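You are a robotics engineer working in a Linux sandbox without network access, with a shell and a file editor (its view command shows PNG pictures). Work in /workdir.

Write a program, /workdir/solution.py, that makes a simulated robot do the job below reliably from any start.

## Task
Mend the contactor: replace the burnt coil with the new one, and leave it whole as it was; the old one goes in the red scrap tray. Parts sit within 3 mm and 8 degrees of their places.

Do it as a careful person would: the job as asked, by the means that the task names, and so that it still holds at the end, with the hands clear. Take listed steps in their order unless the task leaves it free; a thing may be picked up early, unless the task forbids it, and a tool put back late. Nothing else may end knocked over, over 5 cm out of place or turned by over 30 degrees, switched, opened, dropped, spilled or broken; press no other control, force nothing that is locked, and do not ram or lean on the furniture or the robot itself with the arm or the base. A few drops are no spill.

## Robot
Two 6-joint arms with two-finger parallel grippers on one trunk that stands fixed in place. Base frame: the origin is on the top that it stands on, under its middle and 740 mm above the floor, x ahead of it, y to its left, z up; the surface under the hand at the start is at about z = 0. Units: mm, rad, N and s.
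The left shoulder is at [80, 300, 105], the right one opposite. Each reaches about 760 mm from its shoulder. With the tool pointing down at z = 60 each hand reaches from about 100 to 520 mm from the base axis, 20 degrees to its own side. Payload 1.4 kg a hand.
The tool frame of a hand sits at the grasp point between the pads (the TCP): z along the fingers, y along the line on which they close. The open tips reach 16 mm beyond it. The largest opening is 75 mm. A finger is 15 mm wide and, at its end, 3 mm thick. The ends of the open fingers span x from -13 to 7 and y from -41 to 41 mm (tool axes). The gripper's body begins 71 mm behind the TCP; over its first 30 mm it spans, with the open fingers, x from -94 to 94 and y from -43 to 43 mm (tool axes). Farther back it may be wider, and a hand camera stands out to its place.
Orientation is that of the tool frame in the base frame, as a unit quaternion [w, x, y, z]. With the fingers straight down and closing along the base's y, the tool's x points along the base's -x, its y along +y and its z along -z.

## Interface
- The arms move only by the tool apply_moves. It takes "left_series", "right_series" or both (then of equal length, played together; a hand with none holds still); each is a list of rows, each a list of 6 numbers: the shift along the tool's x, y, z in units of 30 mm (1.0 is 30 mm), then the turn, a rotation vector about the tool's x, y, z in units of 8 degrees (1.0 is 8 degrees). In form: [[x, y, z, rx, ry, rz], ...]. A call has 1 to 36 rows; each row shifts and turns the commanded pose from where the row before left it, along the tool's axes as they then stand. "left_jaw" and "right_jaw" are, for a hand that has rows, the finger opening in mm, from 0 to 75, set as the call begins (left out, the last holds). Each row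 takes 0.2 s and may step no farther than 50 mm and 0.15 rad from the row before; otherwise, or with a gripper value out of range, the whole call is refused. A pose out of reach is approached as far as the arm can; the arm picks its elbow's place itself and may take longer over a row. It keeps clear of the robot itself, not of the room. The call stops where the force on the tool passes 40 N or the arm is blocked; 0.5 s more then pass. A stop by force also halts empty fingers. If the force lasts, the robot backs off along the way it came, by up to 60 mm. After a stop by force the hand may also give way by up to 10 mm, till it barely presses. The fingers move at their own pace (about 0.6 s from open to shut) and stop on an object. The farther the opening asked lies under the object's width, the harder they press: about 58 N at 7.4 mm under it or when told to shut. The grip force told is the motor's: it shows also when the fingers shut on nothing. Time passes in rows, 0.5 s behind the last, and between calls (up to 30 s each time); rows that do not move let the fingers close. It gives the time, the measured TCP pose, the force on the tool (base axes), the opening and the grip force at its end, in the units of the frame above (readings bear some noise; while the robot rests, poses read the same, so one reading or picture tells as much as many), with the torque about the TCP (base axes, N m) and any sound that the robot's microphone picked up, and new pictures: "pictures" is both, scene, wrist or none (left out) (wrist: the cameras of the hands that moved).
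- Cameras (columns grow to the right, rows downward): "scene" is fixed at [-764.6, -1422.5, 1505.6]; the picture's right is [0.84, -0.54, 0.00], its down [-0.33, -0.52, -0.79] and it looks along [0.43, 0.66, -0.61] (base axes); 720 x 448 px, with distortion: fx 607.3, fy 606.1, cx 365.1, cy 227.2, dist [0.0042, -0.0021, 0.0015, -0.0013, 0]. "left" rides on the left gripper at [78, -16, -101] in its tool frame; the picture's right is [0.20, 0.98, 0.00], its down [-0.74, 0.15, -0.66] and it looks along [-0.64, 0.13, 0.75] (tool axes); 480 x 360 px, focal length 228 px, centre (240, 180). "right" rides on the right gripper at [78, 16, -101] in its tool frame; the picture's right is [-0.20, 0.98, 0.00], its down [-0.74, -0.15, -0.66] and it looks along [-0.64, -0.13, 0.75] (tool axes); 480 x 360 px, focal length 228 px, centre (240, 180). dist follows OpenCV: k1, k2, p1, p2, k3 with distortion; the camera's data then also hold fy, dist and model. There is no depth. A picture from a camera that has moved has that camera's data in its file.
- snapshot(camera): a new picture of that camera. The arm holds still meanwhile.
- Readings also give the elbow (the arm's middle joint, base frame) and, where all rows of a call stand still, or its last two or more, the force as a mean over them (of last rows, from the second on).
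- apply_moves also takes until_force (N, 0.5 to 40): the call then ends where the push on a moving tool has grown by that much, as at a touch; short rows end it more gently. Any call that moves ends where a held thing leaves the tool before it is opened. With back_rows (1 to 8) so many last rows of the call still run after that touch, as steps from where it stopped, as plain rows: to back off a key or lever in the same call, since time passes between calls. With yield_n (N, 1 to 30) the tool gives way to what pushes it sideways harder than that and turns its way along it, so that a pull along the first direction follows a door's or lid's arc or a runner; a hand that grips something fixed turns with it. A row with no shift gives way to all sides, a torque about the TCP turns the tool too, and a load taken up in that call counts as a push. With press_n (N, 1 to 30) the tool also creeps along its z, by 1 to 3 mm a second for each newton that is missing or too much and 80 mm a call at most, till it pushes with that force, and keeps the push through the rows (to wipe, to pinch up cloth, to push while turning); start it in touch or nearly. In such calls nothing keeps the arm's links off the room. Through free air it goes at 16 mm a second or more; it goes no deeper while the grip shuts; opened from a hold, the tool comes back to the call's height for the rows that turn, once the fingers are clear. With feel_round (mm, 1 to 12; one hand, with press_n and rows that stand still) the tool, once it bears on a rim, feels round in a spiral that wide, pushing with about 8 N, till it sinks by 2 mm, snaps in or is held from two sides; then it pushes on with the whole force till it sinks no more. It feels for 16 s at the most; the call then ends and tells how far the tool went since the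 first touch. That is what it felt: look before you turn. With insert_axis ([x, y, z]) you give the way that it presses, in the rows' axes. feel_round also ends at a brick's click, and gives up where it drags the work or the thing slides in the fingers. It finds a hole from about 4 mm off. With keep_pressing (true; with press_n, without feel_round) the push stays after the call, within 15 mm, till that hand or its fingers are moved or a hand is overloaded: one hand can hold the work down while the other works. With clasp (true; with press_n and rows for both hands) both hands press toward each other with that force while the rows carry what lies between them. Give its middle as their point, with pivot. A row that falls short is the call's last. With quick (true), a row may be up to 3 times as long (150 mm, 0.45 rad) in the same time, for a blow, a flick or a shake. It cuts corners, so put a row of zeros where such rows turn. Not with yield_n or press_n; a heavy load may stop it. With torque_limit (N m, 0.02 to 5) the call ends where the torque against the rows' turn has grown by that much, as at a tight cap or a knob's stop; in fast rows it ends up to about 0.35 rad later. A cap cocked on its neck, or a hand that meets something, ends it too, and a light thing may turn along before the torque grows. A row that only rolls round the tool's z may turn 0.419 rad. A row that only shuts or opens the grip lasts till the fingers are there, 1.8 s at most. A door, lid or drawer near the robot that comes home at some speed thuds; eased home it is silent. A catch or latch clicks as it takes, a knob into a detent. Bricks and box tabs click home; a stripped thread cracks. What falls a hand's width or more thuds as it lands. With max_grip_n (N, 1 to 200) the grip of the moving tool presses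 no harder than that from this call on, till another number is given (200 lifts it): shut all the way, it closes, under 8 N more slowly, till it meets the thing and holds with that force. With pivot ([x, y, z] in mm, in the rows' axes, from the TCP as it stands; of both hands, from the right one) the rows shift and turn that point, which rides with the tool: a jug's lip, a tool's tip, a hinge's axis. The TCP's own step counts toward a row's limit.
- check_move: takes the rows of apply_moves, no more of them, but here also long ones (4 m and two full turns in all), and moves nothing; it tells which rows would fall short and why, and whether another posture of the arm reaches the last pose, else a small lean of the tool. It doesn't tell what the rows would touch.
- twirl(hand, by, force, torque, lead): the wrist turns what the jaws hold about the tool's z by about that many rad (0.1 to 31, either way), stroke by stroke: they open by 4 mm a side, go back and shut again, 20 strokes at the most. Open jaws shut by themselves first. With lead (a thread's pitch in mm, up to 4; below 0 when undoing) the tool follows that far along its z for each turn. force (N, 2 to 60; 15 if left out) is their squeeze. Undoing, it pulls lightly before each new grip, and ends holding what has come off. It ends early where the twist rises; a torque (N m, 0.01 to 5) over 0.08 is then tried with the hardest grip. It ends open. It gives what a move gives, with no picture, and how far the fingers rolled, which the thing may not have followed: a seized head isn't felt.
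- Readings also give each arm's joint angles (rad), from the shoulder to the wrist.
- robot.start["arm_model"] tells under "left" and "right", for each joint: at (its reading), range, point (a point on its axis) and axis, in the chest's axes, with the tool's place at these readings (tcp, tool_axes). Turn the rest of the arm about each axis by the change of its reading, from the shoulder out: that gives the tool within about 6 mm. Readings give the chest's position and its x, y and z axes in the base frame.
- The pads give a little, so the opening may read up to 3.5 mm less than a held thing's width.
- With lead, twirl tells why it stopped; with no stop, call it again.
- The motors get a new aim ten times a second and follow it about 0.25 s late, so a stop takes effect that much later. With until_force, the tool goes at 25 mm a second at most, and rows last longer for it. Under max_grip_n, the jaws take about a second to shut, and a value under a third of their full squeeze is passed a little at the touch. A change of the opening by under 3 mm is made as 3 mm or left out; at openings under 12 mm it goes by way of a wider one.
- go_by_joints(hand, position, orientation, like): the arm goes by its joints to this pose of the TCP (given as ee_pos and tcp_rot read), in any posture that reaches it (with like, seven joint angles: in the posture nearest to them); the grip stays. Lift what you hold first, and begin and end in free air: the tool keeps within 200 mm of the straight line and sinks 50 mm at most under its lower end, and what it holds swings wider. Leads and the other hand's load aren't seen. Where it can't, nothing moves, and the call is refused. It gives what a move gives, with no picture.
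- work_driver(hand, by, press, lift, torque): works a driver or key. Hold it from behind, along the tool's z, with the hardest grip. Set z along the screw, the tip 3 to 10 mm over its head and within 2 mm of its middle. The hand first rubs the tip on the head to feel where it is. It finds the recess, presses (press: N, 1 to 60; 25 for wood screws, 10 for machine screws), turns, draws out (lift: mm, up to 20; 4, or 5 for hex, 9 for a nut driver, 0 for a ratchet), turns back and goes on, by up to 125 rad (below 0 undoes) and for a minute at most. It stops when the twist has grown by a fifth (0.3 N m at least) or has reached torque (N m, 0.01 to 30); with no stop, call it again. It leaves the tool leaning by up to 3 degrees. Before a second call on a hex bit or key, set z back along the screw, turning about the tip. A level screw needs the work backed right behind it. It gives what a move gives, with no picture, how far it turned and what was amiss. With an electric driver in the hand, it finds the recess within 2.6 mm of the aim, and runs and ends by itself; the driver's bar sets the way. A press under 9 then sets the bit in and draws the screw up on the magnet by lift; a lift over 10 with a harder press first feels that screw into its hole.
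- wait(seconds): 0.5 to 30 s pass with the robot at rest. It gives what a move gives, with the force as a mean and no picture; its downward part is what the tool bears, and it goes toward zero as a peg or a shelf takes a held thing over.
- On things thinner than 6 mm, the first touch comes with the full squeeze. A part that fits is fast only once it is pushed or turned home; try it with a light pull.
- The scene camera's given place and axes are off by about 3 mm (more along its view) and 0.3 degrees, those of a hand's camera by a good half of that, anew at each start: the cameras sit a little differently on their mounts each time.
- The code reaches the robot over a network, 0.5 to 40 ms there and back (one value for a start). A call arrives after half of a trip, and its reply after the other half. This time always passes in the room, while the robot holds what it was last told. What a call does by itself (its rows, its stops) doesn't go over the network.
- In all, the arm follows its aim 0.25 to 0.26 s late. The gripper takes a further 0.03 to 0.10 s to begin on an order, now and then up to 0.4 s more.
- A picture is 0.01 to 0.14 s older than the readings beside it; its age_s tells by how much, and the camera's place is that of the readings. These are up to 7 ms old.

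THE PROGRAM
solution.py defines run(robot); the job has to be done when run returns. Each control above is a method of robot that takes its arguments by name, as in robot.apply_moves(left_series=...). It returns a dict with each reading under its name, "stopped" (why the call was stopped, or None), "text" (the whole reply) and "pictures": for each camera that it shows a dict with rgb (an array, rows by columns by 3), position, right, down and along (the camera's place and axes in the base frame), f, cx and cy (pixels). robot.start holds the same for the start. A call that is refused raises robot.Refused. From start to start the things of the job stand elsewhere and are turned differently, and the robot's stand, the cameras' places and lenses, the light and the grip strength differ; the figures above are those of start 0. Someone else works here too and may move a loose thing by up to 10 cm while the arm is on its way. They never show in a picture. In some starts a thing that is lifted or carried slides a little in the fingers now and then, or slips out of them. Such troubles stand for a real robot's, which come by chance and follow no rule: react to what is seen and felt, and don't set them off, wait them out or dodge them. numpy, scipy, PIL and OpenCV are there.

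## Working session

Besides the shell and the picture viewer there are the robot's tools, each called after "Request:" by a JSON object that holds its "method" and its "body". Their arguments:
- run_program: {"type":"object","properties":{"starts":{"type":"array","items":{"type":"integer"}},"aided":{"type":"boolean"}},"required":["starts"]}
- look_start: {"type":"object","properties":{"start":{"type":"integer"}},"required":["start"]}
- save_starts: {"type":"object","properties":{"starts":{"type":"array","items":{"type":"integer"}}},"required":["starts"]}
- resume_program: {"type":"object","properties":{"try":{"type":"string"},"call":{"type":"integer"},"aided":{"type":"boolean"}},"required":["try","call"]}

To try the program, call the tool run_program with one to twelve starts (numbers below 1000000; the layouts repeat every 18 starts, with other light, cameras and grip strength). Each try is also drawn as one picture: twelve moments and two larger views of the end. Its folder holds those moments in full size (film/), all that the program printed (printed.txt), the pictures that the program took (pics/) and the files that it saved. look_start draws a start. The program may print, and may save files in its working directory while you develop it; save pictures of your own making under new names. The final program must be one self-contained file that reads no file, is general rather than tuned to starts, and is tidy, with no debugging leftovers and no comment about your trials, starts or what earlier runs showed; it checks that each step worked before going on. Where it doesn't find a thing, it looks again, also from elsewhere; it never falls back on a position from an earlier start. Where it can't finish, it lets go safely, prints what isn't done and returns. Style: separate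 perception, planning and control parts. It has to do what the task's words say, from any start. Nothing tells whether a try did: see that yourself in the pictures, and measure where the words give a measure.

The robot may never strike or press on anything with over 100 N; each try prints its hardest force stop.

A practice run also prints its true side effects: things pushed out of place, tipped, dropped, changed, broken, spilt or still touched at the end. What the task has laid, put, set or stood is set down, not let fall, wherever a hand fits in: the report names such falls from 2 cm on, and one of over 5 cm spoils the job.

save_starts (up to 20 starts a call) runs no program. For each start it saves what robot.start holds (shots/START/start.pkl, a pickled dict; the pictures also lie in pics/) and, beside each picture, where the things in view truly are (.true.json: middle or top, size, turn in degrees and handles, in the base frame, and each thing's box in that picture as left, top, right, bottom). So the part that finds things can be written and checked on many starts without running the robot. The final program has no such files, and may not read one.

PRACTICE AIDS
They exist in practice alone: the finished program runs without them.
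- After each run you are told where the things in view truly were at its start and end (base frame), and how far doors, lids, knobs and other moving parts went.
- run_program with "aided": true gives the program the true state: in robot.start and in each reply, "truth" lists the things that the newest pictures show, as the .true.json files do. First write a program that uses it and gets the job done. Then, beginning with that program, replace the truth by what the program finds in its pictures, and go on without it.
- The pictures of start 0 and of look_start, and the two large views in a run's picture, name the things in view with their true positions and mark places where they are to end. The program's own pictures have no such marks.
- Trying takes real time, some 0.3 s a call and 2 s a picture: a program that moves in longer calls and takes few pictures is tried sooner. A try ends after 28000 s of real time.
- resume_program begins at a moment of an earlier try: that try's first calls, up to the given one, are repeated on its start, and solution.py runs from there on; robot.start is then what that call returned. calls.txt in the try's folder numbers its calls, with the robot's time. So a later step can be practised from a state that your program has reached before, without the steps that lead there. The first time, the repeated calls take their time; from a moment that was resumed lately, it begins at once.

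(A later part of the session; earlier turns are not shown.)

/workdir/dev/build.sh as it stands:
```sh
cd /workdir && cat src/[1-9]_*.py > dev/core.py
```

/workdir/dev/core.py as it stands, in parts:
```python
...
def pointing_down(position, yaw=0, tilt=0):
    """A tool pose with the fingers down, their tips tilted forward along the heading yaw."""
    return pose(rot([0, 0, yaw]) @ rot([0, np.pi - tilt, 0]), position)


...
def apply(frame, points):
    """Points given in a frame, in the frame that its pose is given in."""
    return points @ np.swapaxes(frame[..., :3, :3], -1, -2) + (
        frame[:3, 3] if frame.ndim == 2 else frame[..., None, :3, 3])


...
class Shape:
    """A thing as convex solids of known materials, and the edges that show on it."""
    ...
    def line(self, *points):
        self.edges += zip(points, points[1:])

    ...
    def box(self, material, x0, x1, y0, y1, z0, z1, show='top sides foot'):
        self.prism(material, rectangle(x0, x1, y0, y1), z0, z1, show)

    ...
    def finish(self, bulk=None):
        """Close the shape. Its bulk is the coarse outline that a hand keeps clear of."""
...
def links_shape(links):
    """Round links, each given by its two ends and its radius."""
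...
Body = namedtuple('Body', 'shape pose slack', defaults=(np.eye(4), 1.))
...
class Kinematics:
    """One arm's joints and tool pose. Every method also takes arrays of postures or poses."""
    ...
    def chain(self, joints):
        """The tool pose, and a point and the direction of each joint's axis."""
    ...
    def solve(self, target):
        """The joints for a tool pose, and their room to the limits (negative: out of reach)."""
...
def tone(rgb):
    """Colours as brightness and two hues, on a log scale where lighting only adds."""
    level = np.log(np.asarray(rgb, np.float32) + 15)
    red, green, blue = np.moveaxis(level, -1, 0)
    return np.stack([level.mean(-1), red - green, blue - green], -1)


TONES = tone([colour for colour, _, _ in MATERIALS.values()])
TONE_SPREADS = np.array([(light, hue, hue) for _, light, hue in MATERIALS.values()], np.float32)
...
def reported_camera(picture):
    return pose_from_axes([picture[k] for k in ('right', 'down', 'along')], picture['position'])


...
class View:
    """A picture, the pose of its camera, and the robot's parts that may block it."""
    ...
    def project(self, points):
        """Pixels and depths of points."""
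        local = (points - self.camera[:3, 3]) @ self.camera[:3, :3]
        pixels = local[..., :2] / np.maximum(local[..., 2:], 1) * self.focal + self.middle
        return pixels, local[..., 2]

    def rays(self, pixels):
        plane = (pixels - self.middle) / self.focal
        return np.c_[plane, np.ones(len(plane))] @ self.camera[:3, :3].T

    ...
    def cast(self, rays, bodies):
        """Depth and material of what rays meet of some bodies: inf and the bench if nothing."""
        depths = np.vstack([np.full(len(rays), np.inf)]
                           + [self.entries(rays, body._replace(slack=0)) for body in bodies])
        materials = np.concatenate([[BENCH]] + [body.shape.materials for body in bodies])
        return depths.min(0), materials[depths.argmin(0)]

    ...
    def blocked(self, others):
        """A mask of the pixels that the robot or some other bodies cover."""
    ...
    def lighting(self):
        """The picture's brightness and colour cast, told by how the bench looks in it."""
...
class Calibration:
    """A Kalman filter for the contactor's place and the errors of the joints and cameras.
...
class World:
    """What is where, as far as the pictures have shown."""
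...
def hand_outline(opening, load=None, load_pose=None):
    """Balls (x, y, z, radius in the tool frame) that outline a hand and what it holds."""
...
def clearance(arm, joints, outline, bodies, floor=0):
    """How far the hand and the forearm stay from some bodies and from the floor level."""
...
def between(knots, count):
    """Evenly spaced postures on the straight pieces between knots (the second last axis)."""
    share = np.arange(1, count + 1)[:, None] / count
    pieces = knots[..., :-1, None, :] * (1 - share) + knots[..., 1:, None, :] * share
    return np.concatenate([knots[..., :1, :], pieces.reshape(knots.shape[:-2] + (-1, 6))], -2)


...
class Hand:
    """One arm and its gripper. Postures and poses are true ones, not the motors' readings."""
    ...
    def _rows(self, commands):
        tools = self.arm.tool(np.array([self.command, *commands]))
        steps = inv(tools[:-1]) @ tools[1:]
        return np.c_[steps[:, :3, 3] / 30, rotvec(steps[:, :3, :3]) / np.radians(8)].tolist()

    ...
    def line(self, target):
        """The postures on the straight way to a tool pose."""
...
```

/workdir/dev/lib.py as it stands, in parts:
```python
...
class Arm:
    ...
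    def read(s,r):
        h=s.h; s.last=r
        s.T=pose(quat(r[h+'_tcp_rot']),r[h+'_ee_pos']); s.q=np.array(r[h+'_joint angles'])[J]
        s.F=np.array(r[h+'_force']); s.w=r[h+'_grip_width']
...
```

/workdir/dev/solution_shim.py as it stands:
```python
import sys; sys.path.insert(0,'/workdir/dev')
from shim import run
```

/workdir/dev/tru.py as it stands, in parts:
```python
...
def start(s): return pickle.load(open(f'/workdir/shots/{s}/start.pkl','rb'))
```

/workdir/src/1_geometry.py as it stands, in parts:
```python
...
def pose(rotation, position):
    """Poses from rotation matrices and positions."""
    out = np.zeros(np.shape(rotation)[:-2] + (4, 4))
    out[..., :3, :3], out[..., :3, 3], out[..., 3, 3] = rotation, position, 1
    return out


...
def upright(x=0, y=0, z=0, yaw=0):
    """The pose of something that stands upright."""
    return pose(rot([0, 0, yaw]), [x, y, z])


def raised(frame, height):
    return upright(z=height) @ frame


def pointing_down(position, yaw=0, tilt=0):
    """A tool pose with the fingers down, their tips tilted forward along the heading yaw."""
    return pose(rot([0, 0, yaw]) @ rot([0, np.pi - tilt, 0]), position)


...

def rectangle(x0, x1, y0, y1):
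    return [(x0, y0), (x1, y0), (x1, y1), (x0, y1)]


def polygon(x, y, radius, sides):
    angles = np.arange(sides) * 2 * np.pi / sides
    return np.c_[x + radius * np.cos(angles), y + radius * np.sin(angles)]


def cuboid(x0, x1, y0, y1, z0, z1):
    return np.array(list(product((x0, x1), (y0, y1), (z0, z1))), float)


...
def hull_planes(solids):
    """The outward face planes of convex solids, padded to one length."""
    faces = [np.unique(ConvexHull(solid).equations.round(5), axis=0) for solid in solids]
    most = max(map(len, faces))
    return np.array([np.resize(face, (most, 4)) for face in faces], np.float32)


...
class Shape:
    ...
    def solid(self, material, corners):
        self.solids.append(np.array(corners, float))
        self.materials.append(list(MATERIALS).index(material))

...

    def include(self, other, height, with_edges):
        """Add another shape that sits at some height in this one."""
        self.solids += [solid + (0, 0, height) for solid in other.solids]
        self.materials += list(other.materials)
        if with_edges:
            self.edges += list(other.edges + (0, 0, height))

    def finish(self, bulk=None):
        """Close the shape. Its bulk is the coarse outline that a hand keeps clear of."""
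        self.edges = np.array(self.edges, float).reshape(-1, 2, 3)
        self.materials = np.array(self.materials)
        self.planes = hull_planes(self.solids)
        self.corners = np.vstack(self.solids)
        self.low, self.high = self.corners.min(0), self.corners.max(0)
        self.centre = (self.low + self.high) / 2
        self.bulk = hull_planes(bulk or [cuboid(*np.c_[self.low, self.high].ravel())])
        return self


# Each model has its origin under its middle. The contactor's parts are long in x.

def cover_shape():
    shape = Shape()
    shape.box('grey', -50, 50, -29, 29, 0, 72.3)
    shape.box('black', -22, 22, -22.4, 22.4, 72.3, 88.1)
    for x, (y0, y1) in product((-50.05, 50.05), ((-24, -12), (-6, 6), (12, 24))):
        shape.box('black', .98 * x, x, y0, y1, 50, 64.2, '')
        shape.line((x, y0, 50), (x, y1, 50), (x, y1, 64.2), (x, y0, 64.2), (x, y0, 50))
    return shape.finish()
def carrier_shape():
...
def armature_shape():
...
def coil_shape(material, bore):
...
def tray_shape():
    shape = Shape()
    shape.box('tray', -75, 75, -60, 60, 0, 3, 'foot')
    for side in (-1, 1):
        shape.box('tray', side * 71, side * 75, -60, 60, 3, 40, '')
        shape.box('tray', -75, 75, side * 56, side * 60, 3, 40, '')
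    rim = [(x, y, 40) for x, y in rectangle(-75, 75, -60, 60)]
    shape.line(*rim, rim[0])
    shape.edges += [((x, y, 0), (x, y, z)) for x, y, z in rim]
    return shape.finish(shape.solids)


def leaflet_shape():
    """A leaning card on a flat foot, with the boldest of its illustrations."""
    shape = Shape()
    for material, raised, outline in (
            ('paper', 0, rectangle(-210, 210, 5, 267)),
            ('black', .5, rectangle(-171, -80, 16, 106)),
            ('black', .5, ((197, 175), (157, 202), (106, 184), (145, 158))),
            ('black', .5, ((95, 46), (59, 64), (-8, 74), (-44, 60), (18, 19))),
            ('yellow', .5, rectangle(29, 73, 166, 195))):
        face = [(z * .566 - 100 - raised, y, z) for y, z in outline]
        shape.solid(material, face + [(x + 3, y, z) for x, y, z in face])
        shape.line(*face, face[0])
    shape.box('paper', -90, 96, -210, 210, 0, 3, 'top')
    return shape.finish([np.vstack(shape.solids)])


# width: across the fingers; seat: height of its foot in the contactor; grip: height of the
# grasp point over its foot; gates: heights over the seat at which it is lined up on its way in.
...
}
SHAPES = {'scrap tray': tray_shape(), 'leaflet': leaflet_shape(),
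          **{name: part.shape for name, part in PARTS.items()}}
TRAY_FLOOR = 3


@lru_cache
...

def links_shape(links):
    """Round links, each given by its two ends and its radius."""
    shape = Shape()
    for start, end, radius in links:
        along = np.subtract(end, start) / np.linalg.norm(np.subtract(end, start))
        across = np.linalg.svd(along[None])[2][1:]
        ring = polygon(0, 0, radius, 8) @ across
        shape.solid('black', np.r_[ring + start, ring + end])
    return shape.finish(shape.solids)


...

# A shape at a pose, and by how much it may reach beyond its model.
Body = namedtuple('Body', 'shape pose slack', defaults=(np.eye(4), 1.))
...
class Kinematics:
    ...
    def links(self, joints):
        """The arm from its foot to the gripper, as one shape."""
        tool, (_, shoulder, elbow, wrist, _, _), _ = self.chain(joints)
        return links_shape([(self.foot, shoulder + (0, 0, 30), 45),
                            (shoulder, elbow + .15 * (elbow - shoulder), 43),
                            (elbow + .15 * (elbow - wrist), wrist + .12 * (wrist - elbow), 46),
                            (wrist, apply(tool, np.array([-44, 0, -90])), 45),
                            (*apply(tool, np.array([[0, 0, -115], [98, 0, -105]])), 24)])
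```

View /tmp/v.png

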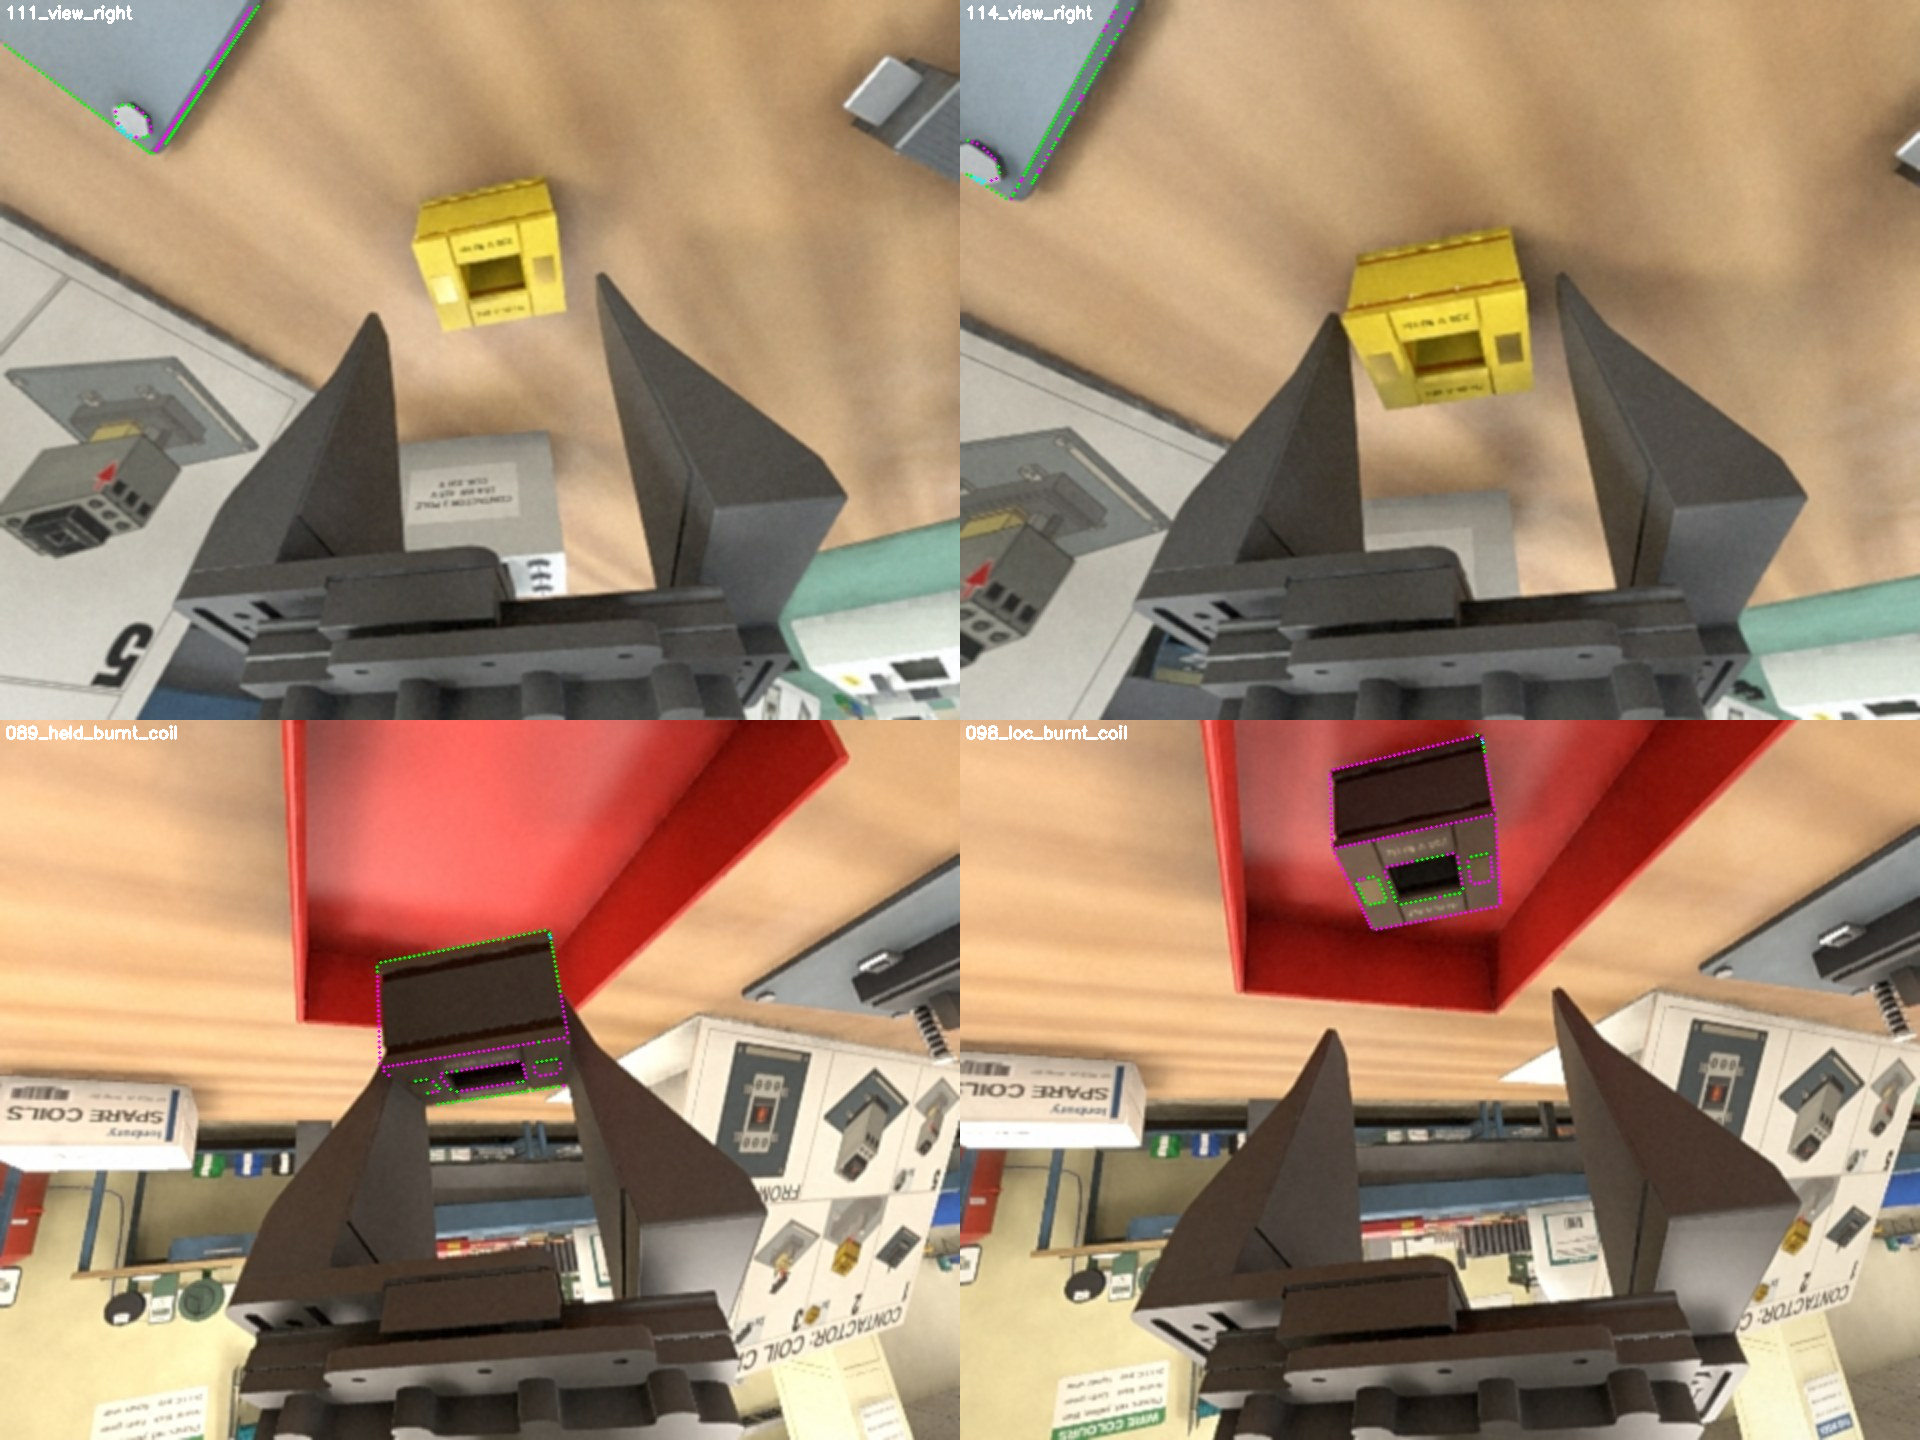

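```bash
cd /workdir && cat > dev/exp_self.py <<'EOF'
import sys,pickle; sys.path.insert(0,'/workdir/dev')
import core as c, numpy as np
def run(robot):
    cal=c.Calibration(); h=c.Hand(robot,'right',cal); rng=np.random.default_rng(int(robot.start['right_ee_pos'][0]*100))
    out=[]
    while len(out)<700:
        az=rng.uniform(-1.0,1.7); r=rng.uniform(90,300); z=rng.uniform(20,200)
        T=c.pointing_down(h.arm.foot+(r*np.cos(az),r*np.sin(az),z),az+rng.uniform(-2.1,2.1),np.radians(rng.uniform(-45,50)))
        q,room=h.arm.solve(T)
        if room<.02: continue
        path=c.between(np.array([h.reading,q]),8)[1:]
        t=robot.check_move(right_series=h._rows(path))['text']
        out.append((q,t))
    pickle.dump((robot.start['arm_model'],robot.start['chest position'],out),open('self.pkl','wb'))
    print(sum('short' in t for q,t in out))
EOF
cat > solution.py <<'EOF'
import sys; sys.path.insert(0,'/workdir/dev')
from exp_self import run
EOF
```

```text
(no output)
```

Request:
{"method": "run_program", "body": {"starts": [7,12], "aided": true}}

```text
start 7: the program ran to its end; ended at 20 s after 700 calls; force stops 0; side effects: none; picture: runs/018_start7/film.png
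truly, at the start (base frame, mm): new coil middle [20.0, 88.0, 15.0], turned -23.0 degrees; contact carrier middle [200.0, -50.0, 91.0], turned -90.0 degrees; contactor cover middle [200.0, -50.0, 70.0], turned -90.0 degrees; red scrap tray top [220.0, -320.0, 3.0], turned -90.0 degrees; red scrap tray middle [220.0, -320.0, 20.0], turned -90.0 degrees; contactor leaflet middle [461.0, -98.0, 133.0], turned -93.0 degrees; parts box middle [520.0, -520.0, 25.0], turned -96.0 degrees; spray bottle middle [730.0, 50.0, 255.0], turned 90.0 degrees; duct cover middle [820.0, 300.0, 123.0], turned 90.0 degrees
truly, at the end (base frame, mm): new coil middle [20.0, 88.0, 15.0], turned -23.0 degrees; contact carrier middle [200.0, -50.0, 91.0], turned -90.0 degrees; contactor cover middle [200.0, -50.0, 70.0], turned -90.0 degrees; red scrap tray top [220.0, -320.0, 3.0], turned -90.0 degrees; red scrap tray middle [220.0, -320.0, 20.0], turned -90.0 degrees; contactor leaflet middle [461.0, -98.0, 133.0], turned -93.0 degrees; parts box middle [520.0, -520.0, 25.0], turned -96.0 degrees; spray bottle middle [730.0, 50.0, 255.0], turned 90.0 degrees; duct cover middle [820.0, 300.0, 123.0], turned 90.0 degrees
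104

start 12: the program ran to its end; ended at 4 s after 700 calls; force stops 0; side effects: none; picture: runs/018_start12/film.png
truly, at the start (base frame, mm): new coil middle [173.0, 59.0, 15.0], turned 49.0 degrees; contact carrier middle [200.0, -100.0, 91.0], turned -90.0 degrees; contactor cover middle [200.0, -100.0, 70.0], turned -90.0 degrees; red scrap tray top [220.0, -370.0, 3.0], turned -90.0 degrees; red scrap tray middle [220.0, -370.0, 20.0], turned -90.0 degrees; contactor leaflet middle [419.0, -66.0, 133.0], turned -98.0 degrees; parts box middle [520.0, -570.0, 25.0], turned -96.0 degrees; duct cover middle [820.0, 250.0, 123.0], turned 90.0 degrees
truly, at the end (base frame, mm): new coil middle [173.0, 59.0, 15.0], turned 49.0 degrees; contact carrier middle [200.0, -100.0, 91.0], turned -90.0 degrees; contactor cover middle [200.0, -100.0, 70.0], turned -90.0 degrees; red scrap tray top [220.0, -370.0, 3.0], turned -90.0 degrees; red scrap tray middle [220.0, -370.0, 20.0], turned -90.0 degrees; contactor leaflet middle [419.0, -66.0, 133.0], turned -98.0 degrees; parts box middle [520.0, -570.0, 25.0], turned -96.0 degrees; duct cover middle [820.0, 250.0, 123.0], turned 90.0 degrees
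124
```

```bash
cd /workdir && cp dev/solution_shim.py solution.py; cat > /tmp/a.py <<'EOF'
import sys,pickle,re; sys.path.insert(0,'/workdir/dev')
import core as c, numpy as np
np.set_printoptions(precision=1,suppress=True,linewidth=200)
Q=[];Y=[]
for s in (7,12):
    m,ch,out=pickle.load(open(f'runs/018_start{s}/self.pkl','rb'))
    arm=c.Kinematics({'arm_model':m,'chest position':ch},'right')
    for q,t in out:
        Q.append(q); Y.append('short' in t and 'body' in t)
        if 'short' in t and 'body' not in t: print(t[:200])
Q=np.array(Q);Y=np.array(Y); print(arm.points,np.degrees(arm.limits).T)
tool,pts,_=arm.chain(Q)
def seg(p,a,b):
    d=b-a; t=np.clip(((p-a)*d).sum(-1)/(d*d).sum(-1),0,1); return np.linalg.norm(p-a-t[...,None]*d,axis=-1)
out=c.hand_outline(75); P=c.apply(tool,out[:,:3])
d1=seg(P,arm.foot,pts[:,1:2])-out[:,3]; d2=seg(P,pts[:,1:2],pts[:,2:3])-out[:,3]
for name,d in (('col',d1),('upper',d2)):
    m=d.min(1)
    for lo in range(0,120,10):
        k=(m>=lo)&(m<lo+10); print(name,lo,k.sum(),Y[k].sum(),np.bincount(d.argmin(1)[k&Y]).nonzero()[0])
print(len(out))
best=[]
for r1 in range(30,90,3):
  for r2 in range(30,90,3):
    pred=(d1.min(1)<r1)|(d2.min(1)<r2); best.append(((pred!=Y).sum(),(Y&~pred).sum(),(pred&~Y).sum(),r1,r2))
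print(sorted(best)[:10]); print(sorted([b for b in best if b[1]<=2])[:5])
EOF
python /tmp/a.py
```

```text
[[  60.1 -299.9   64.1]
 [  79.7 -296.   105. ]
 [  96.5 -292.7  368.5]
 [ 344.  -244.2  366.9]
 [ 381.9 -236.9  292.5]
 [ 342.7 -244.2  257.7]] [[-148.  -88.    2.  -88.    2. -118.]
 [ 173.  118.  175.   88.  178.  118.]]
col 0 13 13 [56 57]
col 10 17 17 [20 21 34 36 56 57]
col 20 42 38 [ 4  5 11 20 21 34 38 39 56 57]
col 30 52 40 [ 4 15 20 21 22 32 34 35 38 51 56]
col 40 64 38 [ 4  5 10 21 22 25 32 33 34 35 56]
col 50 71 12 [11 20 21 33 34 56]
col 60 88 7 [25 32 34 56]
col 70 74 4 [32 34 56]
col 80 84 3 [35 56]
col 90 70 2 [34 56]
col 100 68 1 [35]
col 110 84 5 [34 35 56]
upper 0 18 17 [56 57]
upper 10 20 19 [21 34 36 56 57]
upper 20 55 43 [ 4  5 11 20 21 34 35 36 38 56 57]
upper 30 67 38 [ 4 11 20 21 22 34 35 38 51 56]
upper 40 72 33 [ 4  5 10 21 22 33 34 35 56]
upper 50 85 9 [11 20 21 35 56]
upper 60 92 3 [34 56]
upper 70 85 4 [34 56]
upper 80 87 4 [35 56]
upper 90 78 2 [56]
upper 100 76 4 [35 56]
upper 110 91 4 [34 35 56]
60
[(np.int64(117), np.int64(76), np.int64(41), 48, 30), (np.int64(117), np.int64(87), np.int64(30), 45, 30), (np.int64(119), np.int64(75), np.int64(44), 48, 33), (np.int64(119), np.int64(86), np.int64(33), 45, 33), (np.int64(121), np.int64(95), np.int64(26), 42, 30), (np.int64(122), np.int64(70), np.int64(52), 51, 30), (np.int64(122), np.int64(74), np.int64(48), 48, 36), (np.int64(123), np.int64(85), np.int64(38), 45, 36), (np.int64(123), np.int64(94), np.int64(29), 42, 33), (np.int64(124), np.int64(70), np.int64(54), 51, 33)]
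[]
```

```bash
cd /workdir && cat >> /tmp/a.py <<'EOF'
print('----')
mast=c.clearance(arm,Q,out,[c.Body(c.MAST,slack=0)],-999)
far=(d1.min(1)>70)&(d2.min(1)>70)
for lo in range(-40,120,10):
    k=(mast>=lo)&(mast<lo+10)&far; print('mast',lo,k.sum(),Y[k].sum())
k=(mast>45)
res=[]
for r1 in range(30,90,2):
  for r2 in range(20,90,2):
    pred=(d1.min(1)<r1)|(d2.min(1)<r2); res.append((int((pred!=Y)[k].sum()),int((Y&~pred)[k].sum()),int((pred&~Y)[k].sum()),r1,r2))
print(sorted(res)[:10]); print(sorted([b for b in res if b[1]<=3])[:5])
bad=k&Y&(d1.min(1)>50)&(d2.min(1)>45)
T=[t for s in (7,12) for q,t in pickle.load(open(f'runs/018_start{s}/self.pkl','rb'))[2]]
for i in np.nonzero(bad)[0]: print(np.degrees(Q[i]),tool[i,:3,3],round(d1[i].min()),round(d2[i].min()),round(mast[i]),T[i][28:120])
EOF
python /tmp/a.py | sed -n '/----/,$p'
```

```text
----
mast -40 2 1
mast -30 6 6
mast -20 16 15
mast -10 11 11
mast 0 10 7
mast 10 9 3
mast 20 23 5
mast 30 27 1
mast 40 24 0
mast 50 28 1
mast 60 22 0
mast 70 22 0
mast 80 25 0
mast 90 24 0
mast 100 23 0
mast 110 25 0
[(54, 35, 19, 44, 20), (55, 35, 20, 44, 22), (56, 22, 34, 48, 20), (56, 35, 21, 44, 24), (57, 17, 40, 50, 20), (57, 22, 35, 48, 22), (57, 31, 26, 46, 20), (57, 32, 25, 44, 30), (57, 35, 22, 44, 26), (58, 17, 41, 50, 22)]
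[(120, 3, 117, 62, 30), (122, 3, 119, 62, 32), (122, 3, 119, 62, 34), (125, 2, 123, 62, 36), (125, 3, 122, 60, 50)]
[135.6  -1.1 137.7  68.9 112.2 -38.4] [  48.8 -165.5   50.8] 63 63 62  row 6, 7, 8 (row 6: the arm would meet the robot's body; short by 10.0 mm and 0.122 rad; no
[ 63.7 -28.7 138.5  69.1  93.2  69.7] [  90.7 -165.9   67.8] 57 57 84  row 8 (row 8: the arm would meet the robot's body; short by 17.0 mm and 0.017 rad; no clear
[-20.  -30.6 138.9  67.4  87.3 -31.6] [ 165.6 -354.5   69.1] 60 50 192  row 8 (row 8: the arm would meet the robot's body; short by 5.0 mm and 0.0 rad; no clear po
[-71.    1.1 143.   66.2  63.3  37.6] [ 179.9 -344.6   41.6] 51 51 247  row 8 (row 8: the arm would meet the robot's body; short by 3.0 mm and 0.087 rad; no clear 
[ 23.8 -42.5 157.8  32.6  65.3 -33.6] [ 208.3 -182.6   30.8] 52 58 158  row 6, 7, 8 (row 6: the arm would meet the robot's body; short by 7.0 mm and 0.052 rad; ano
[ 90.2  -5.5 133.9  67.4 103.1 -38.5] [ 123.9 -171.6   50.9] 77 77 52  row 8 (row 8: the arm would meet the robot's body; short by 4.0 mm and 0.052 rad; no clear 
[-57.1 -13.5 149.3  60.3  66.4  54.4] [ 191.9 -320.7   31.5] 51 51 227  row 8 (row 8: the arm would meet the robot's body; short by 3.0 mm and 0.052 rad; no clear 
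[104.9 -16.9 151.7  57.9 114.4 -61.3] [ 136.8 -183.9   27.9] 58 59 69  row 7, 8 (row 7: the arm would meet the robot's body; short by 10.0 mm and 0.244 rad; no cl
[ 34.9 -44.6 161.6  23.   61.4 -29.8] [ 188.6 -136.6   33.9] 62 72 122  row 6, 7, 8 (row 6: the arm would meet the robot's body; short by 6.0 mm and 0.052 rad; ano
[ 81.7 -28.7 149.2  60.3  97.5 -83.7] [ 142.7 -184.1   30.9] 51 51 83  row 8 (row 8: the arm would meet the robot's body; short by 19.0 mm and 0.314 rad; no clear
[ -6.2 -31.3 140.4  68.7  88.6 -33.6] [ 163.9 -331.4   65. ] 53 51 196  row 8 (row 8: the arm would meet the robot's body; short by 8.0 mm and 0.017 rad; another p
[106.3 -15.2 135.9  72.8  97.  -26.9] [  70.9 -193.9   65.5] 59 54 51  row 7, 8 (row 7: the arm would meet the robot's body; short by 9.0 mm and 0.122 rad; no cle
```

```bash
cd /workdir && cat > /tmp/a.py <<'EOF'
import sys,pickle,json,cv2; sys.path.insert(0,'/workdir/dev')
import core as c, numpy as np
ims=[]
for s in (6,3,10,14):
    st=pickle.load(open(f'shots/{s}/start.pkl','rb')); p=st['pictures']['scene']
    v=c.View(p,c.reported_camera(p),[])
    xs,ys=np.mgrid[800:-300:-2,800:-800:-2]
    px,_=v.project(np.stack([xs,ys,0*xs],-1).astype(float))
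    im=cv2.remap(v.image,px[...,0].astype('f4'),px[...,1].astype('f4'),1).clip(0,255).astype('u1')[:,:,::-1].copy()
    for x in range(-200,800,100): cv2.line(im,(0,(800-x)//2),(800,(800-x)//2),(0,255,0) if x else (0,0,255),1)
    for y in range(-700,800,100): cv2.line(im,((800-y)//2,0),((800-y)//2,550),(0,255,0) if y else (0,0,255),1)
    ims.append(im)
cv2.imwrite('/tmp/v.png',np.vstack([np.hstack(ims[:2]),np.hstack(ims[2:])]))
EOF
python /tmp/a.py
```

```text
(no output)
```

View /tmp/v.png

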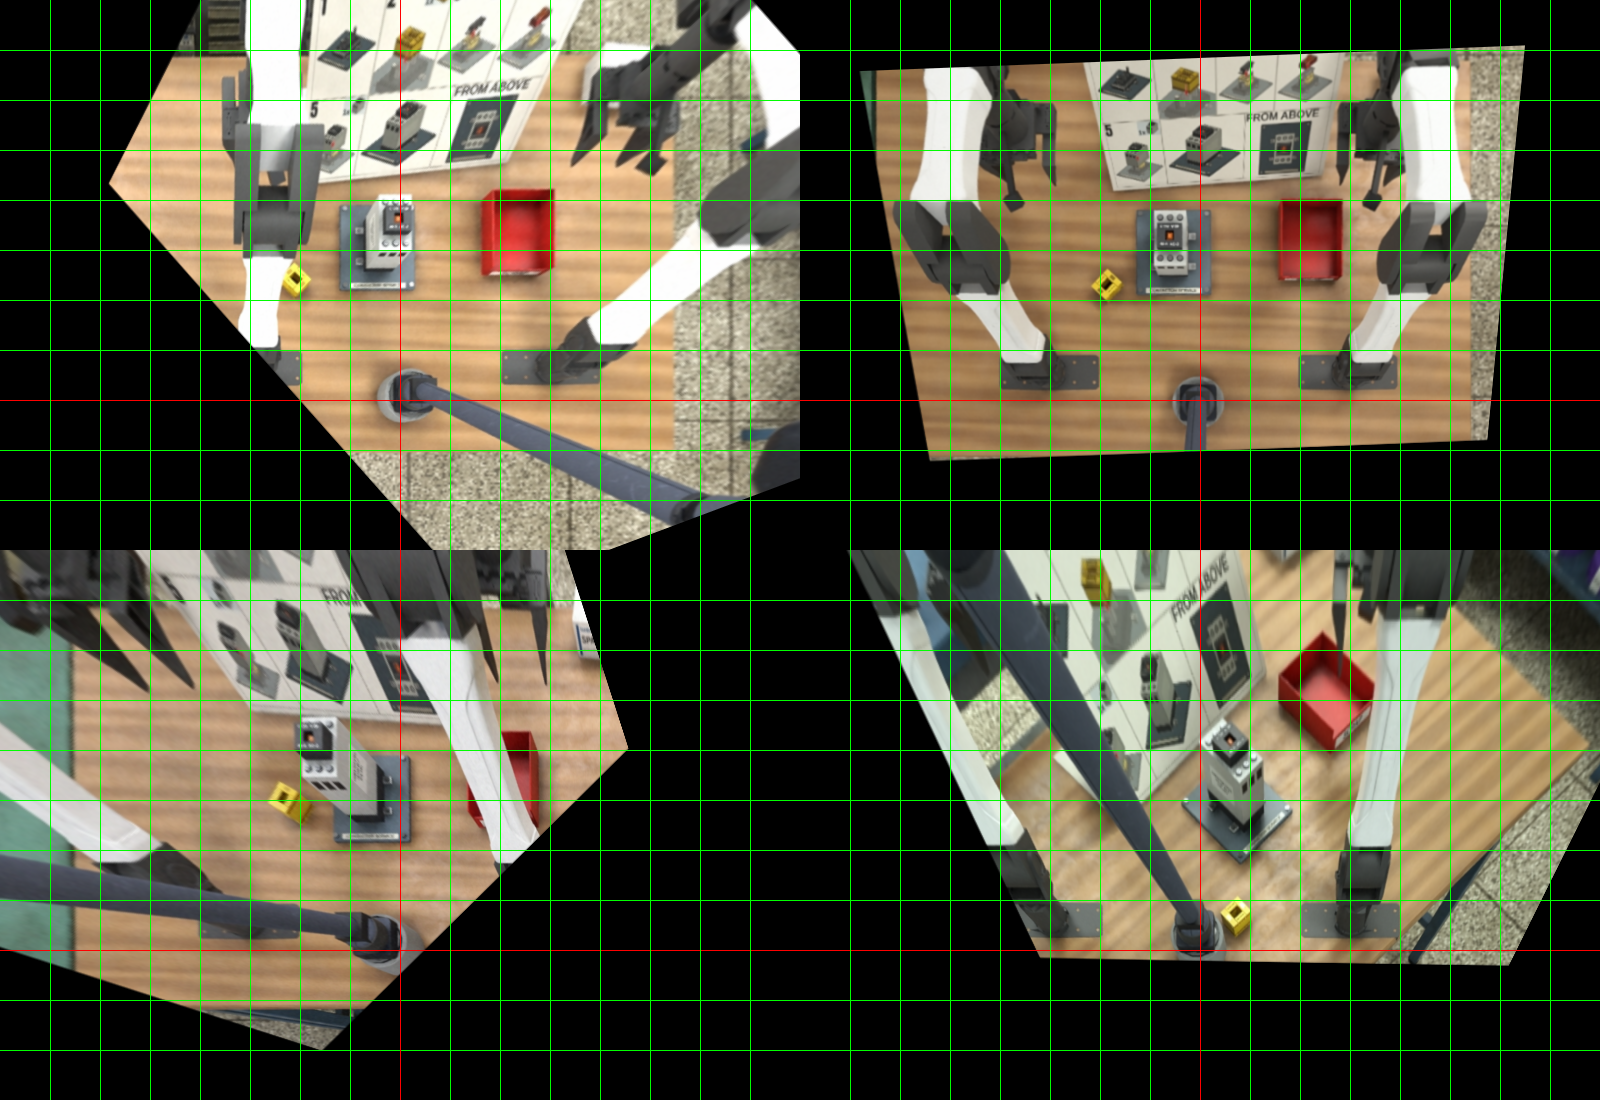

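```bash
cd /workdir && cat > /tmp/a.py <<'EOF'
import sys,pickle,re; sys.path.insert(0,'/workdir/dev')
import core as c, numpy as np
Q=[];Y=[]
for s in (7,12):
    m,ch,out=pickle.load(open(f'runs/018_start{s}/self.pkl','rb'))
    arm=c.Kinematics({'arm_model':m,'chest position':ch},'right')
    for q,t in out: Q.append(q); Y.append('short' in t)
Q=np.array(Q);Y=np.array(Y)
out=c.hand_outline(75)
mast=c.clearance(arm,Q,out,[c.Body(c.MAST,slack=0)],-999); k=mast>45
res=[]
for r in (45,50,55,60,65):
  for h in (90,110,130,150):
    col=c.clearance(arm,Q,out,[c.Body(c.links_shape([(arm.foot,arm.foot+(0,0,h),r)]),slack=0)],-999)
    for ph in (0,20,35):
        s=c.Shape(); s.box('black',24,96,-400,-200,-1,ph); s.finish()
        cl=np.minimum(col,c.clearance(arm,Q,out,[c.Body(s,slack=0)],-999))
        for th in (0,5,10,15):
            pred=cl<th; res.append((int((pred!=Y)[k].sum()),int((Y&~pred)[k].sum()),int((pred&~Y)[k].sum()),r,h,ph,th,int((Y&(cl>th+10))[k].sum())))
for r in sorted(res)[:12]: print(r)
print(Y[k].sum())
EOF
python /tmp/a.py
```

```text
(57, 11, 46, 55, 130, 35, 10, 2)
(57, 23, 34, 60, 110, 35, 10, 11)
(57, 24, 33, 50, 110, 35, 15, 9)
(57, 29, 28, 55, 110, 35, 10, 12)
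(60, 31, 29, 50, 110, 20, 15, 11)
(61, 7, 54, 50, 130, 35, 15, 2)
(61, 18, 43, 55, 130, 20, 10, 3)
(61, 23, 38, 50, 130, 35, 10, 2)
(61, 23, 38, 60, 130, 35, 5, 3)
(61, 30, 31, 60, 110, 20, 10, 13)
(62, 16, 46, 45, 130, 35, 15, 2)
(62, 21, 41, 55, 110, 35, 15, 8)
171
```

```bash
cd /workdir && grep -h "seated " runs/01[34]*/log.txt | sed -E 's/^\[[^]]*\] +//' | sort | cut -c1-150; echo; grep -h " held " runs/014*/log.txt | sed -E 's/^\[[^]]*\] +//' | awk '{n=$2; if($3!="q") {n=$2 $3; q=$5} else q=$4; a[n]=a[n]" "q} END{for(k in a) print k":"a[k]}'
```

```text
seated armature q 0.68 n 117 rel [ 1.03 -0.61 -1.84] [ 0.04 -0.11 -0.07] ERR [-11.75  -3.07  -1.84] yaw -1.8
seated armature q 0.76 n 124 rel [ 0.47  0.78 -0.99] [-0.26 -1.43 -0.65] ERR [11.38  0.21 -1.  ] yaw 0.6
seated armature q 0.76 n 128 rel [ 0.09 -0.11 -1.67] [ 0.22 -0.47 -0.41] ERR [-1.75  2.47 -1.67] yaw 0.2
seated armature q 0.77 n 121 rel [ 0.46 -0.   -1.37] [-0.27 -0.96  0.16] ERR [ 2.68  0.24 -1.37] yaw 1.2
seated contact carrier q 0.72 n 366 rel [ 0.29  0.25 -0.62] [ 0.85 -0.47  0.32] ERR [-12.79  -2.6   -1.37] yaw -0.5
seated contact carrier q 0.76 n 372 rel [ 0.42 -0.34 -0.78] [-0.05 -0.05  0.27] ERR [ 1.51 -0.15 -1.53] yaw 1.4
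seated contact carrier q 0.78 n 365 rel [-0.24 -0.28  0.79] [ 0.72 -0.02 -0.03] ERR [12.37 -1.13  0.04] yaw 0.3
seated contact carrier q 0.78 n 365 rel [-0.67 -0.13  0.86] [-0.63 -0.26 -0.11] ERR [-3.55  2.39  0.11] yaw 0.5
seated cover q 0.82 n 330 rel [-0.01 -0.07 -0.13] [-0.04  0.05  0.09] ERR [12.2  -0.63 -0.08] yaw 0.4
seated cover q 0.88 n 300 rel [0.03 0.11 0.27] [ 0.06 -0.14 -0.31] ERR [-3.13  2.52  0.32] yaw 0.3
seated new coil q 0.58 n 201 rel [ 0.8  -0.09  0.39] [-0.4  -0.24 -0.14] ERR [ 7.31 -0.19  0.47] yaw 0.5
seated new coil q 0.67 n 204 rel [-0.11  0.4   0.38] [ 0.32 -0.16  0.34] ERR [-12.57  -2.18   0.46] yaw -0.4
seated new coil q 0.71 n 207 rel [0.45 0.13 0.25] [-0.36 -0.31 -0.2 ] ERR [-2.39  2.84  0.32] yaw 0.4
seated new coil q 0.75 n 186 rel [-0.45  0.17  1.14] [ 0.29 -0.14  0.27] ERR [10.63 -0.5   1.22] yaw 0.5
seated new coil q 0.76 n 202 rel [ 0.75 -0.5   0.16] [-0.31 -0.17 -0.03] ERR [1.93 0.59 0.23] yaw 1.0

left19r: 273.43 -6.72
contactcarrier: 0.62 0.49 0.55 0.58 0.58 0.57 0.37 0.57 0.57 0.59 0.53 0.60 0.55 0.51 0.58 0.53 0.56 0.56 0.57 0.57
right13r: -8.93
armature: 0.69 0.78 0.71 0.75 0.71 0.72 0.73 0.70 0.71 0.76 0.75 0.71 0.71 0.67 0.72 0.74 0.78 0.51 0.70 0.47 0.65 0.69 0.70 0.68 0.69 0.67 0.35
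burntcoil: 0.51 0.43 0.19 0.44 0.37 0.49 0.38
left17r: 51.18
cover: 0.50 0.58 0.53 0.59 0.49 0.59 0.32 0.53 0.66 0.54 0.59 0.61 0.60 0.60 0.61 0.62 0.62 0.50
newcoil: 0.70 0.71 0.70 0.66 0.53 0.54 0.53 0.45 0.71 0.70 0.71 0.70 0.73 0.53 0.51 0.52
```

```bash
cd /workdir && mkdir -p dev/old && cp -r src dev/old/src_014 && python - <<'EOF'
import re
p='src/1_geometry.py'; s=open(p).read()
def rep(a,b,n=1):
    global s
    assert s.count(a)>=1,a
    s=s.replace(a,b)
rep('''def pointing_down(position''','''def backed(tool, distance):
    """A tool pose drawn back in the plane of its fingers, as straight up as that allows."""
    way = (0, 0, 1) - tool[2, 1] * tool[:3, 1]
    return upright(*distance * way / np.linalg.norm(way)) @ tool


def pointing_down(position''')
rep('''def rectangle(x0''','''def slant(frame):
    """The angle between a pose's z and straight up."""
    return np.arccos(np.clip(frame[..., 2, 2], -1, 1))


def rectangle(x0''')
rep('''    def include(self, other''','''    def rod(self, start, end, radius):
        along = np.subtract(end, start) / np.linalg.norm(np.subtract(end, start))
        ring = polygon(0, 0, radius, 8) @ np.linalg.svd(along[None])[2][1:]
        self.solid('black', np.r_[ring + start, ring + end])

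    def include(self, other''')
rep('''        self.bulk = hull_planes(bulk or [cuboid(*np.c_[self.low, self.high].ravel())])
        return self
''','''        self.bulk = hull_planes(bulk or [cuboid(*np.c_[self.low, self.high].ravel())])
        return self

    def levels(self, frame):
        """The heights of its lowest and its highest point at a pose."""
        heights = apply(frame, self.corners)[:, 2]
        return heights.min(), heights.max()

    def resting(self, turn):
        """The pose, turned so, in which it rests on the bench with its middle over the origin."""
        frame = pose(turn, -turn @ self.centre)
        return raised(frame, -self.levels(frame)[0])
''')
rep('''    shape.edges += [((x, y, 0), (x, y, z)) for x, y, z in rim]
    return shape.finish(shape.solids)''','''    shape.edges += [((x, y, 0), (x, y, z)) for x, y, z in rim]
    return shape.finish(shape.solids[1:])''')
rep('''    for material, raised, outline in (''','''    for material, relief, outline in (''')
rep('''z * .566 - 100 - raised''','''z * .566 - 100 - relief''')
a=s.index('# width: across the fingers'); b=s.index("SHAPES = {")
s=s[:a]+'''# seat: height of its foot in the contactor; grip: height of the usual grasp point over its foot;
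# gates: heights over the seat at which it is lined up on its way in; faces: pairs of flat faces
# to close on, the usual pair first, each as (heading of the hand, width, height of their middle).
Part = namedtuple('Part', 'shape seat grip gates faces')
COIL_FACES = ((0, 46, 15), (90, 38, 15))
PARTS = {
    'cover': Part(cover_shape(), 26, 54, (98, 47, 19), ((0, 58, 45), (90, 44, 80))),
    'contact carrier': Part(carrier_shape(), 71, 20.5, (26, 12), ((0, 36, 9), (90, 68, 9))),
    'armature': Part(armature_shape(), 55.5, 24, (26, 10), ((0, 20, 15), (90, 58, 17), (90, 58, 3))),
    'burnt coil': Part(coil_shape('burnt', 'hole'), 31, 22, (46, 26), COIL_FACES),
    'new coil': Part(coil_shape('yellow', 'brass'), 31, 22, (46, 26), COIL_FACES),
}
'''+s[b:]
rep('''TRAY_FLOOR = 3
''','''TRAY_FLOOR = 3
MENDED = ('new coil', 'armature', 'contact carrier', 'cover')
''')
a=s.index('def links_shape'); b=s.index('# A shape at a pose')
s=s[:a]+'''def rods_shape(rods, boxes=()):
    """A piece of the robot: round rods, each given by its ends and its radius, and boxes."""
    shape = Shape()
    for rod in rods:
        shape.rod(*rod)
    for box in boxes:
        shape.box('black', *box, '')
    return shape.finish(shape.solids)


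MAST = rods_shape([((0, 0, 0), (0, 0, 50), 47), ((0, 0, 50), (0, 0, 90), 36),
                   ((0, 0, 85), (-165, 0, 541), 21), ((-165, 0, 541), (-165, 0, 660), 23),
                   ((-121, -68, 661), (-121, 68, 661), 36)])
FEET = rods_shape([((60, y, 0), (60, y, 130), 55) for y in (-300, 300)],
                  [(24, 96, y - 100, y + 100, 0, 35) for y in (-300, 300)])

'''+s[b:]
a=s.index('        return links_shape([(self.foot')
s=s[:a]+'''        return rods_shape([(self.foot, shoulder + (0, 0, 30), 45),
                           (shoulder, elbow + .15 * (elbow - shoulder), 43),
                           (elbow + .15 * (elbow - wrist), wrist + .12 * (wrist - elbow), 46),
                           (wrist, apply(tool, np.array([-44, 0, -90])), 45),
                           (*apply(tool, np.array([[0, 0, -115], [98, 0, -105]])), 24)])
'''
open(p,'w').write(s)
EOF
cat > dev/vw.py <<'EOF'
"""load saved views"""
import sys,pickle,glob,types; sys.path.insert(0,'/workdir/dev')
import numpy as np, cv2, core as c
NAMES={'cover':'contactor cover','armature':'steel armature','scrap tray':'red scrap tray','leaflet':'contactor leaflet'}
def load(f):
    d=pickle.load(open(f,'rb')); pic=dict(d['pic']); pic['rgb']=cv2.imdecode(pic.pop('png'),1)
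    bl=[]
    for planes,mats,T,slack,names in d['blockers']:
        sh=c.SHAPES[names[0]] if names else types.SimpleNamespace(planes=planes,materials=mats)
        bl.append(c.Body(sh,T,slack))
    v=c.View(pic,d['camera'],bl,d['doubt']); v.anchored=d['anchored']; v.side=f.split('_')[-1][:-4]
    w=d['world']
    for k,val in vars(c.World()).items():
        if not hasattr(w,k): setattr(w,k,val)
    return v,w,d['hands'],d['truth']
def hand(hs,side):
    T,op,load,lp=hs[side]; return types.SimpleNamespace(pose=T,opening=op,load=load,load_pose=lp,side=side)
EOF
cat > /tmp/a.py <<'EOF'
import sys; sys.path.insert(0,'/workdir/dev')
from vw import *
np.set_printoptions(precision=2,suppress=True,linewidth=200)
from collections import defaultdict
acc=defaultdict(list); names=list(c.MATERIALS)
for f in sorted(glob.glob('runs/014*/vw/*.pkl')):
    v,w,hs,tr=load(f)
    if v.side=='scene' or not w.contactor_found: continue
    bodies=w.bodies('leaflet'); h=hand(hs,v.side)
    if h.load: bodies.append(c.Body(c.SHAPES[h.load],h.pose@h.load_pose)); v.blockers=[b for b in v.blockers if b.shape is not c.SHAPES[h.load]]
    px=np.mgrid[2:480:4,2:360:4].T; rays=v.rays(px.reshape(-1,2))
    d,m=v.cast(rays,bodies); m=np.where(v.blocked(())[2::4,2::4].ravel(),99,m).reshape(90,120)
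    t=(c.tone(v.image)-v.lighting())[2::4,2::4]
    for k in range(1,len(names)):
        mk=cv2.erode((m==k).astype('u1'),np.ones((3,3),'u1'))>0
        if mk.sum()>12: acc[k].append(t[mk][np.random.choice(mk.sum(),min(mk.sum(),40),replace=False)])
for k,a in sorted(acc.items()):
    a=np.vstack(a); q=np.percentile(a,[5,25,50,75,95],axis=0)
    print(f'{names[k]:8s} n{len(a):6d} model',c.TONES[k],c.TONE_SPREADS[k],' obs',*q.T)
EOF
sh dev/build.sh; sed -i 's/links_shape/rods_shape/' dev/core.py; python /tmp/a.py
```

```text
plate    n  8410 model [ 4.83 -0.05  0.02] [0.3  0.05 0.05]  obs [4.61 4.84 4.93 5.03 5.16] [-0.08 -0.05 -0.03 -0.02 -0.  ] [-0.03 -0.01  0.01  0.03  0.06]
paper    n   221 model [ 5.31  0.05 -0.09] [0.3  0.04 0.04]  obs [4.96 5.29 5.49 5.65 5.72] [-0.01  0.01  0.04  0.06  0.07] [-0.13 -0.1  -0.08 -0.07 -0.04]
black    n  8381 model [ 4.25  0.04 -0.03] [0.5  0.05 0.05]  obs [3.8  4.04 4.32 4.5  4.83] [0.   0.02 0.04 0.05 0.12] [-0.1  -0.05 -0.03 -0.01  0.02]
steel    n  5925 model [ 5.01  0.03 -0.03] [0.75 0.09 0.09]  obs [3.9  4.38 4.81 5.17 5.45] [0.   0.03 0.04 0.07 0.27] [-0.16 -0.08 -0.05 -0.03 -0.  ]
grey     n  5907 model [ 5.14  0.04 -0.07] [0.3  0.04 0.04]  obs [4.6  4.95 5.1  5.23 5.44] [0.01 0.04 0.06 0.08 0.13] [-0.14 -0.1  -0.08 -0.05 -0.01]
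red      n  3504 model [ 4.41  0.79 -0.21] [0.35 0.15 0.15]  obs [3.95 4.15 4.28 4.39 5.02] [0.43 0.77 0.83 0.87 0.91] [-0.35 -0.3  -0.26 -0.22 -0.11]
tray     n  7417 model [ 4.35  1.1  -0.13] [0.45 0.22 0.22]  obs [3.71 4.09 4.22 4.51 5.03] [0.3  0.98 1.21 1.28 1.58] [-0.3  -0.25 -0.2  -0.11 -0.05]
copper   n  2717 model [ 4.92  0.51 -0.41] [0.5  0.22 0.22]  obs [4.08 4.34 4.62 5.11 5.56] [0.04 0.41 0.63 0.74 0.8 ] [-1.2  -1.07 -0.62 -0.35 -0.07]
yellow   n  3892 model [ 4.83  0.19 -1.09] [0.4 0.2 0.2]  obs [4.14 4.49 4.64 4.85 5.26] [0.12 0.19 0.22 0.25 0.39] [-1.45 -1.36 -1.24 -0.98 -0.59]
burnt    n  2769 model [ 4.01  0.14 -0.12] [0.5  0.06 0.06]  obs [3.29 3.69 3.88 4.1  4.46] [0.1  0.14 0.19 0.24 0.43] [-0.2  -0.15 -0.11 -0.08 -0.04]
hole     n   531 model [ 3.56  0.06 -0.03] [0.6  0.06 0.06]  obs [2.79 3.03 3.3  3.67 4.56] [0.01 0.07 0.13 0.2  0.31] [-0.2  -0.11 -0.07 -0.03  0.01]
brass    n   651 model [ 4.66  0.15 -0.54] [0.7 0.3 0.3]  obs [3.63 3.83 4.04 4.22 4.91] [0.12 0.2  0.26 0.39 0.64] [-1.48 -1.28 -1.15 -0.95 -0.3 ]
```

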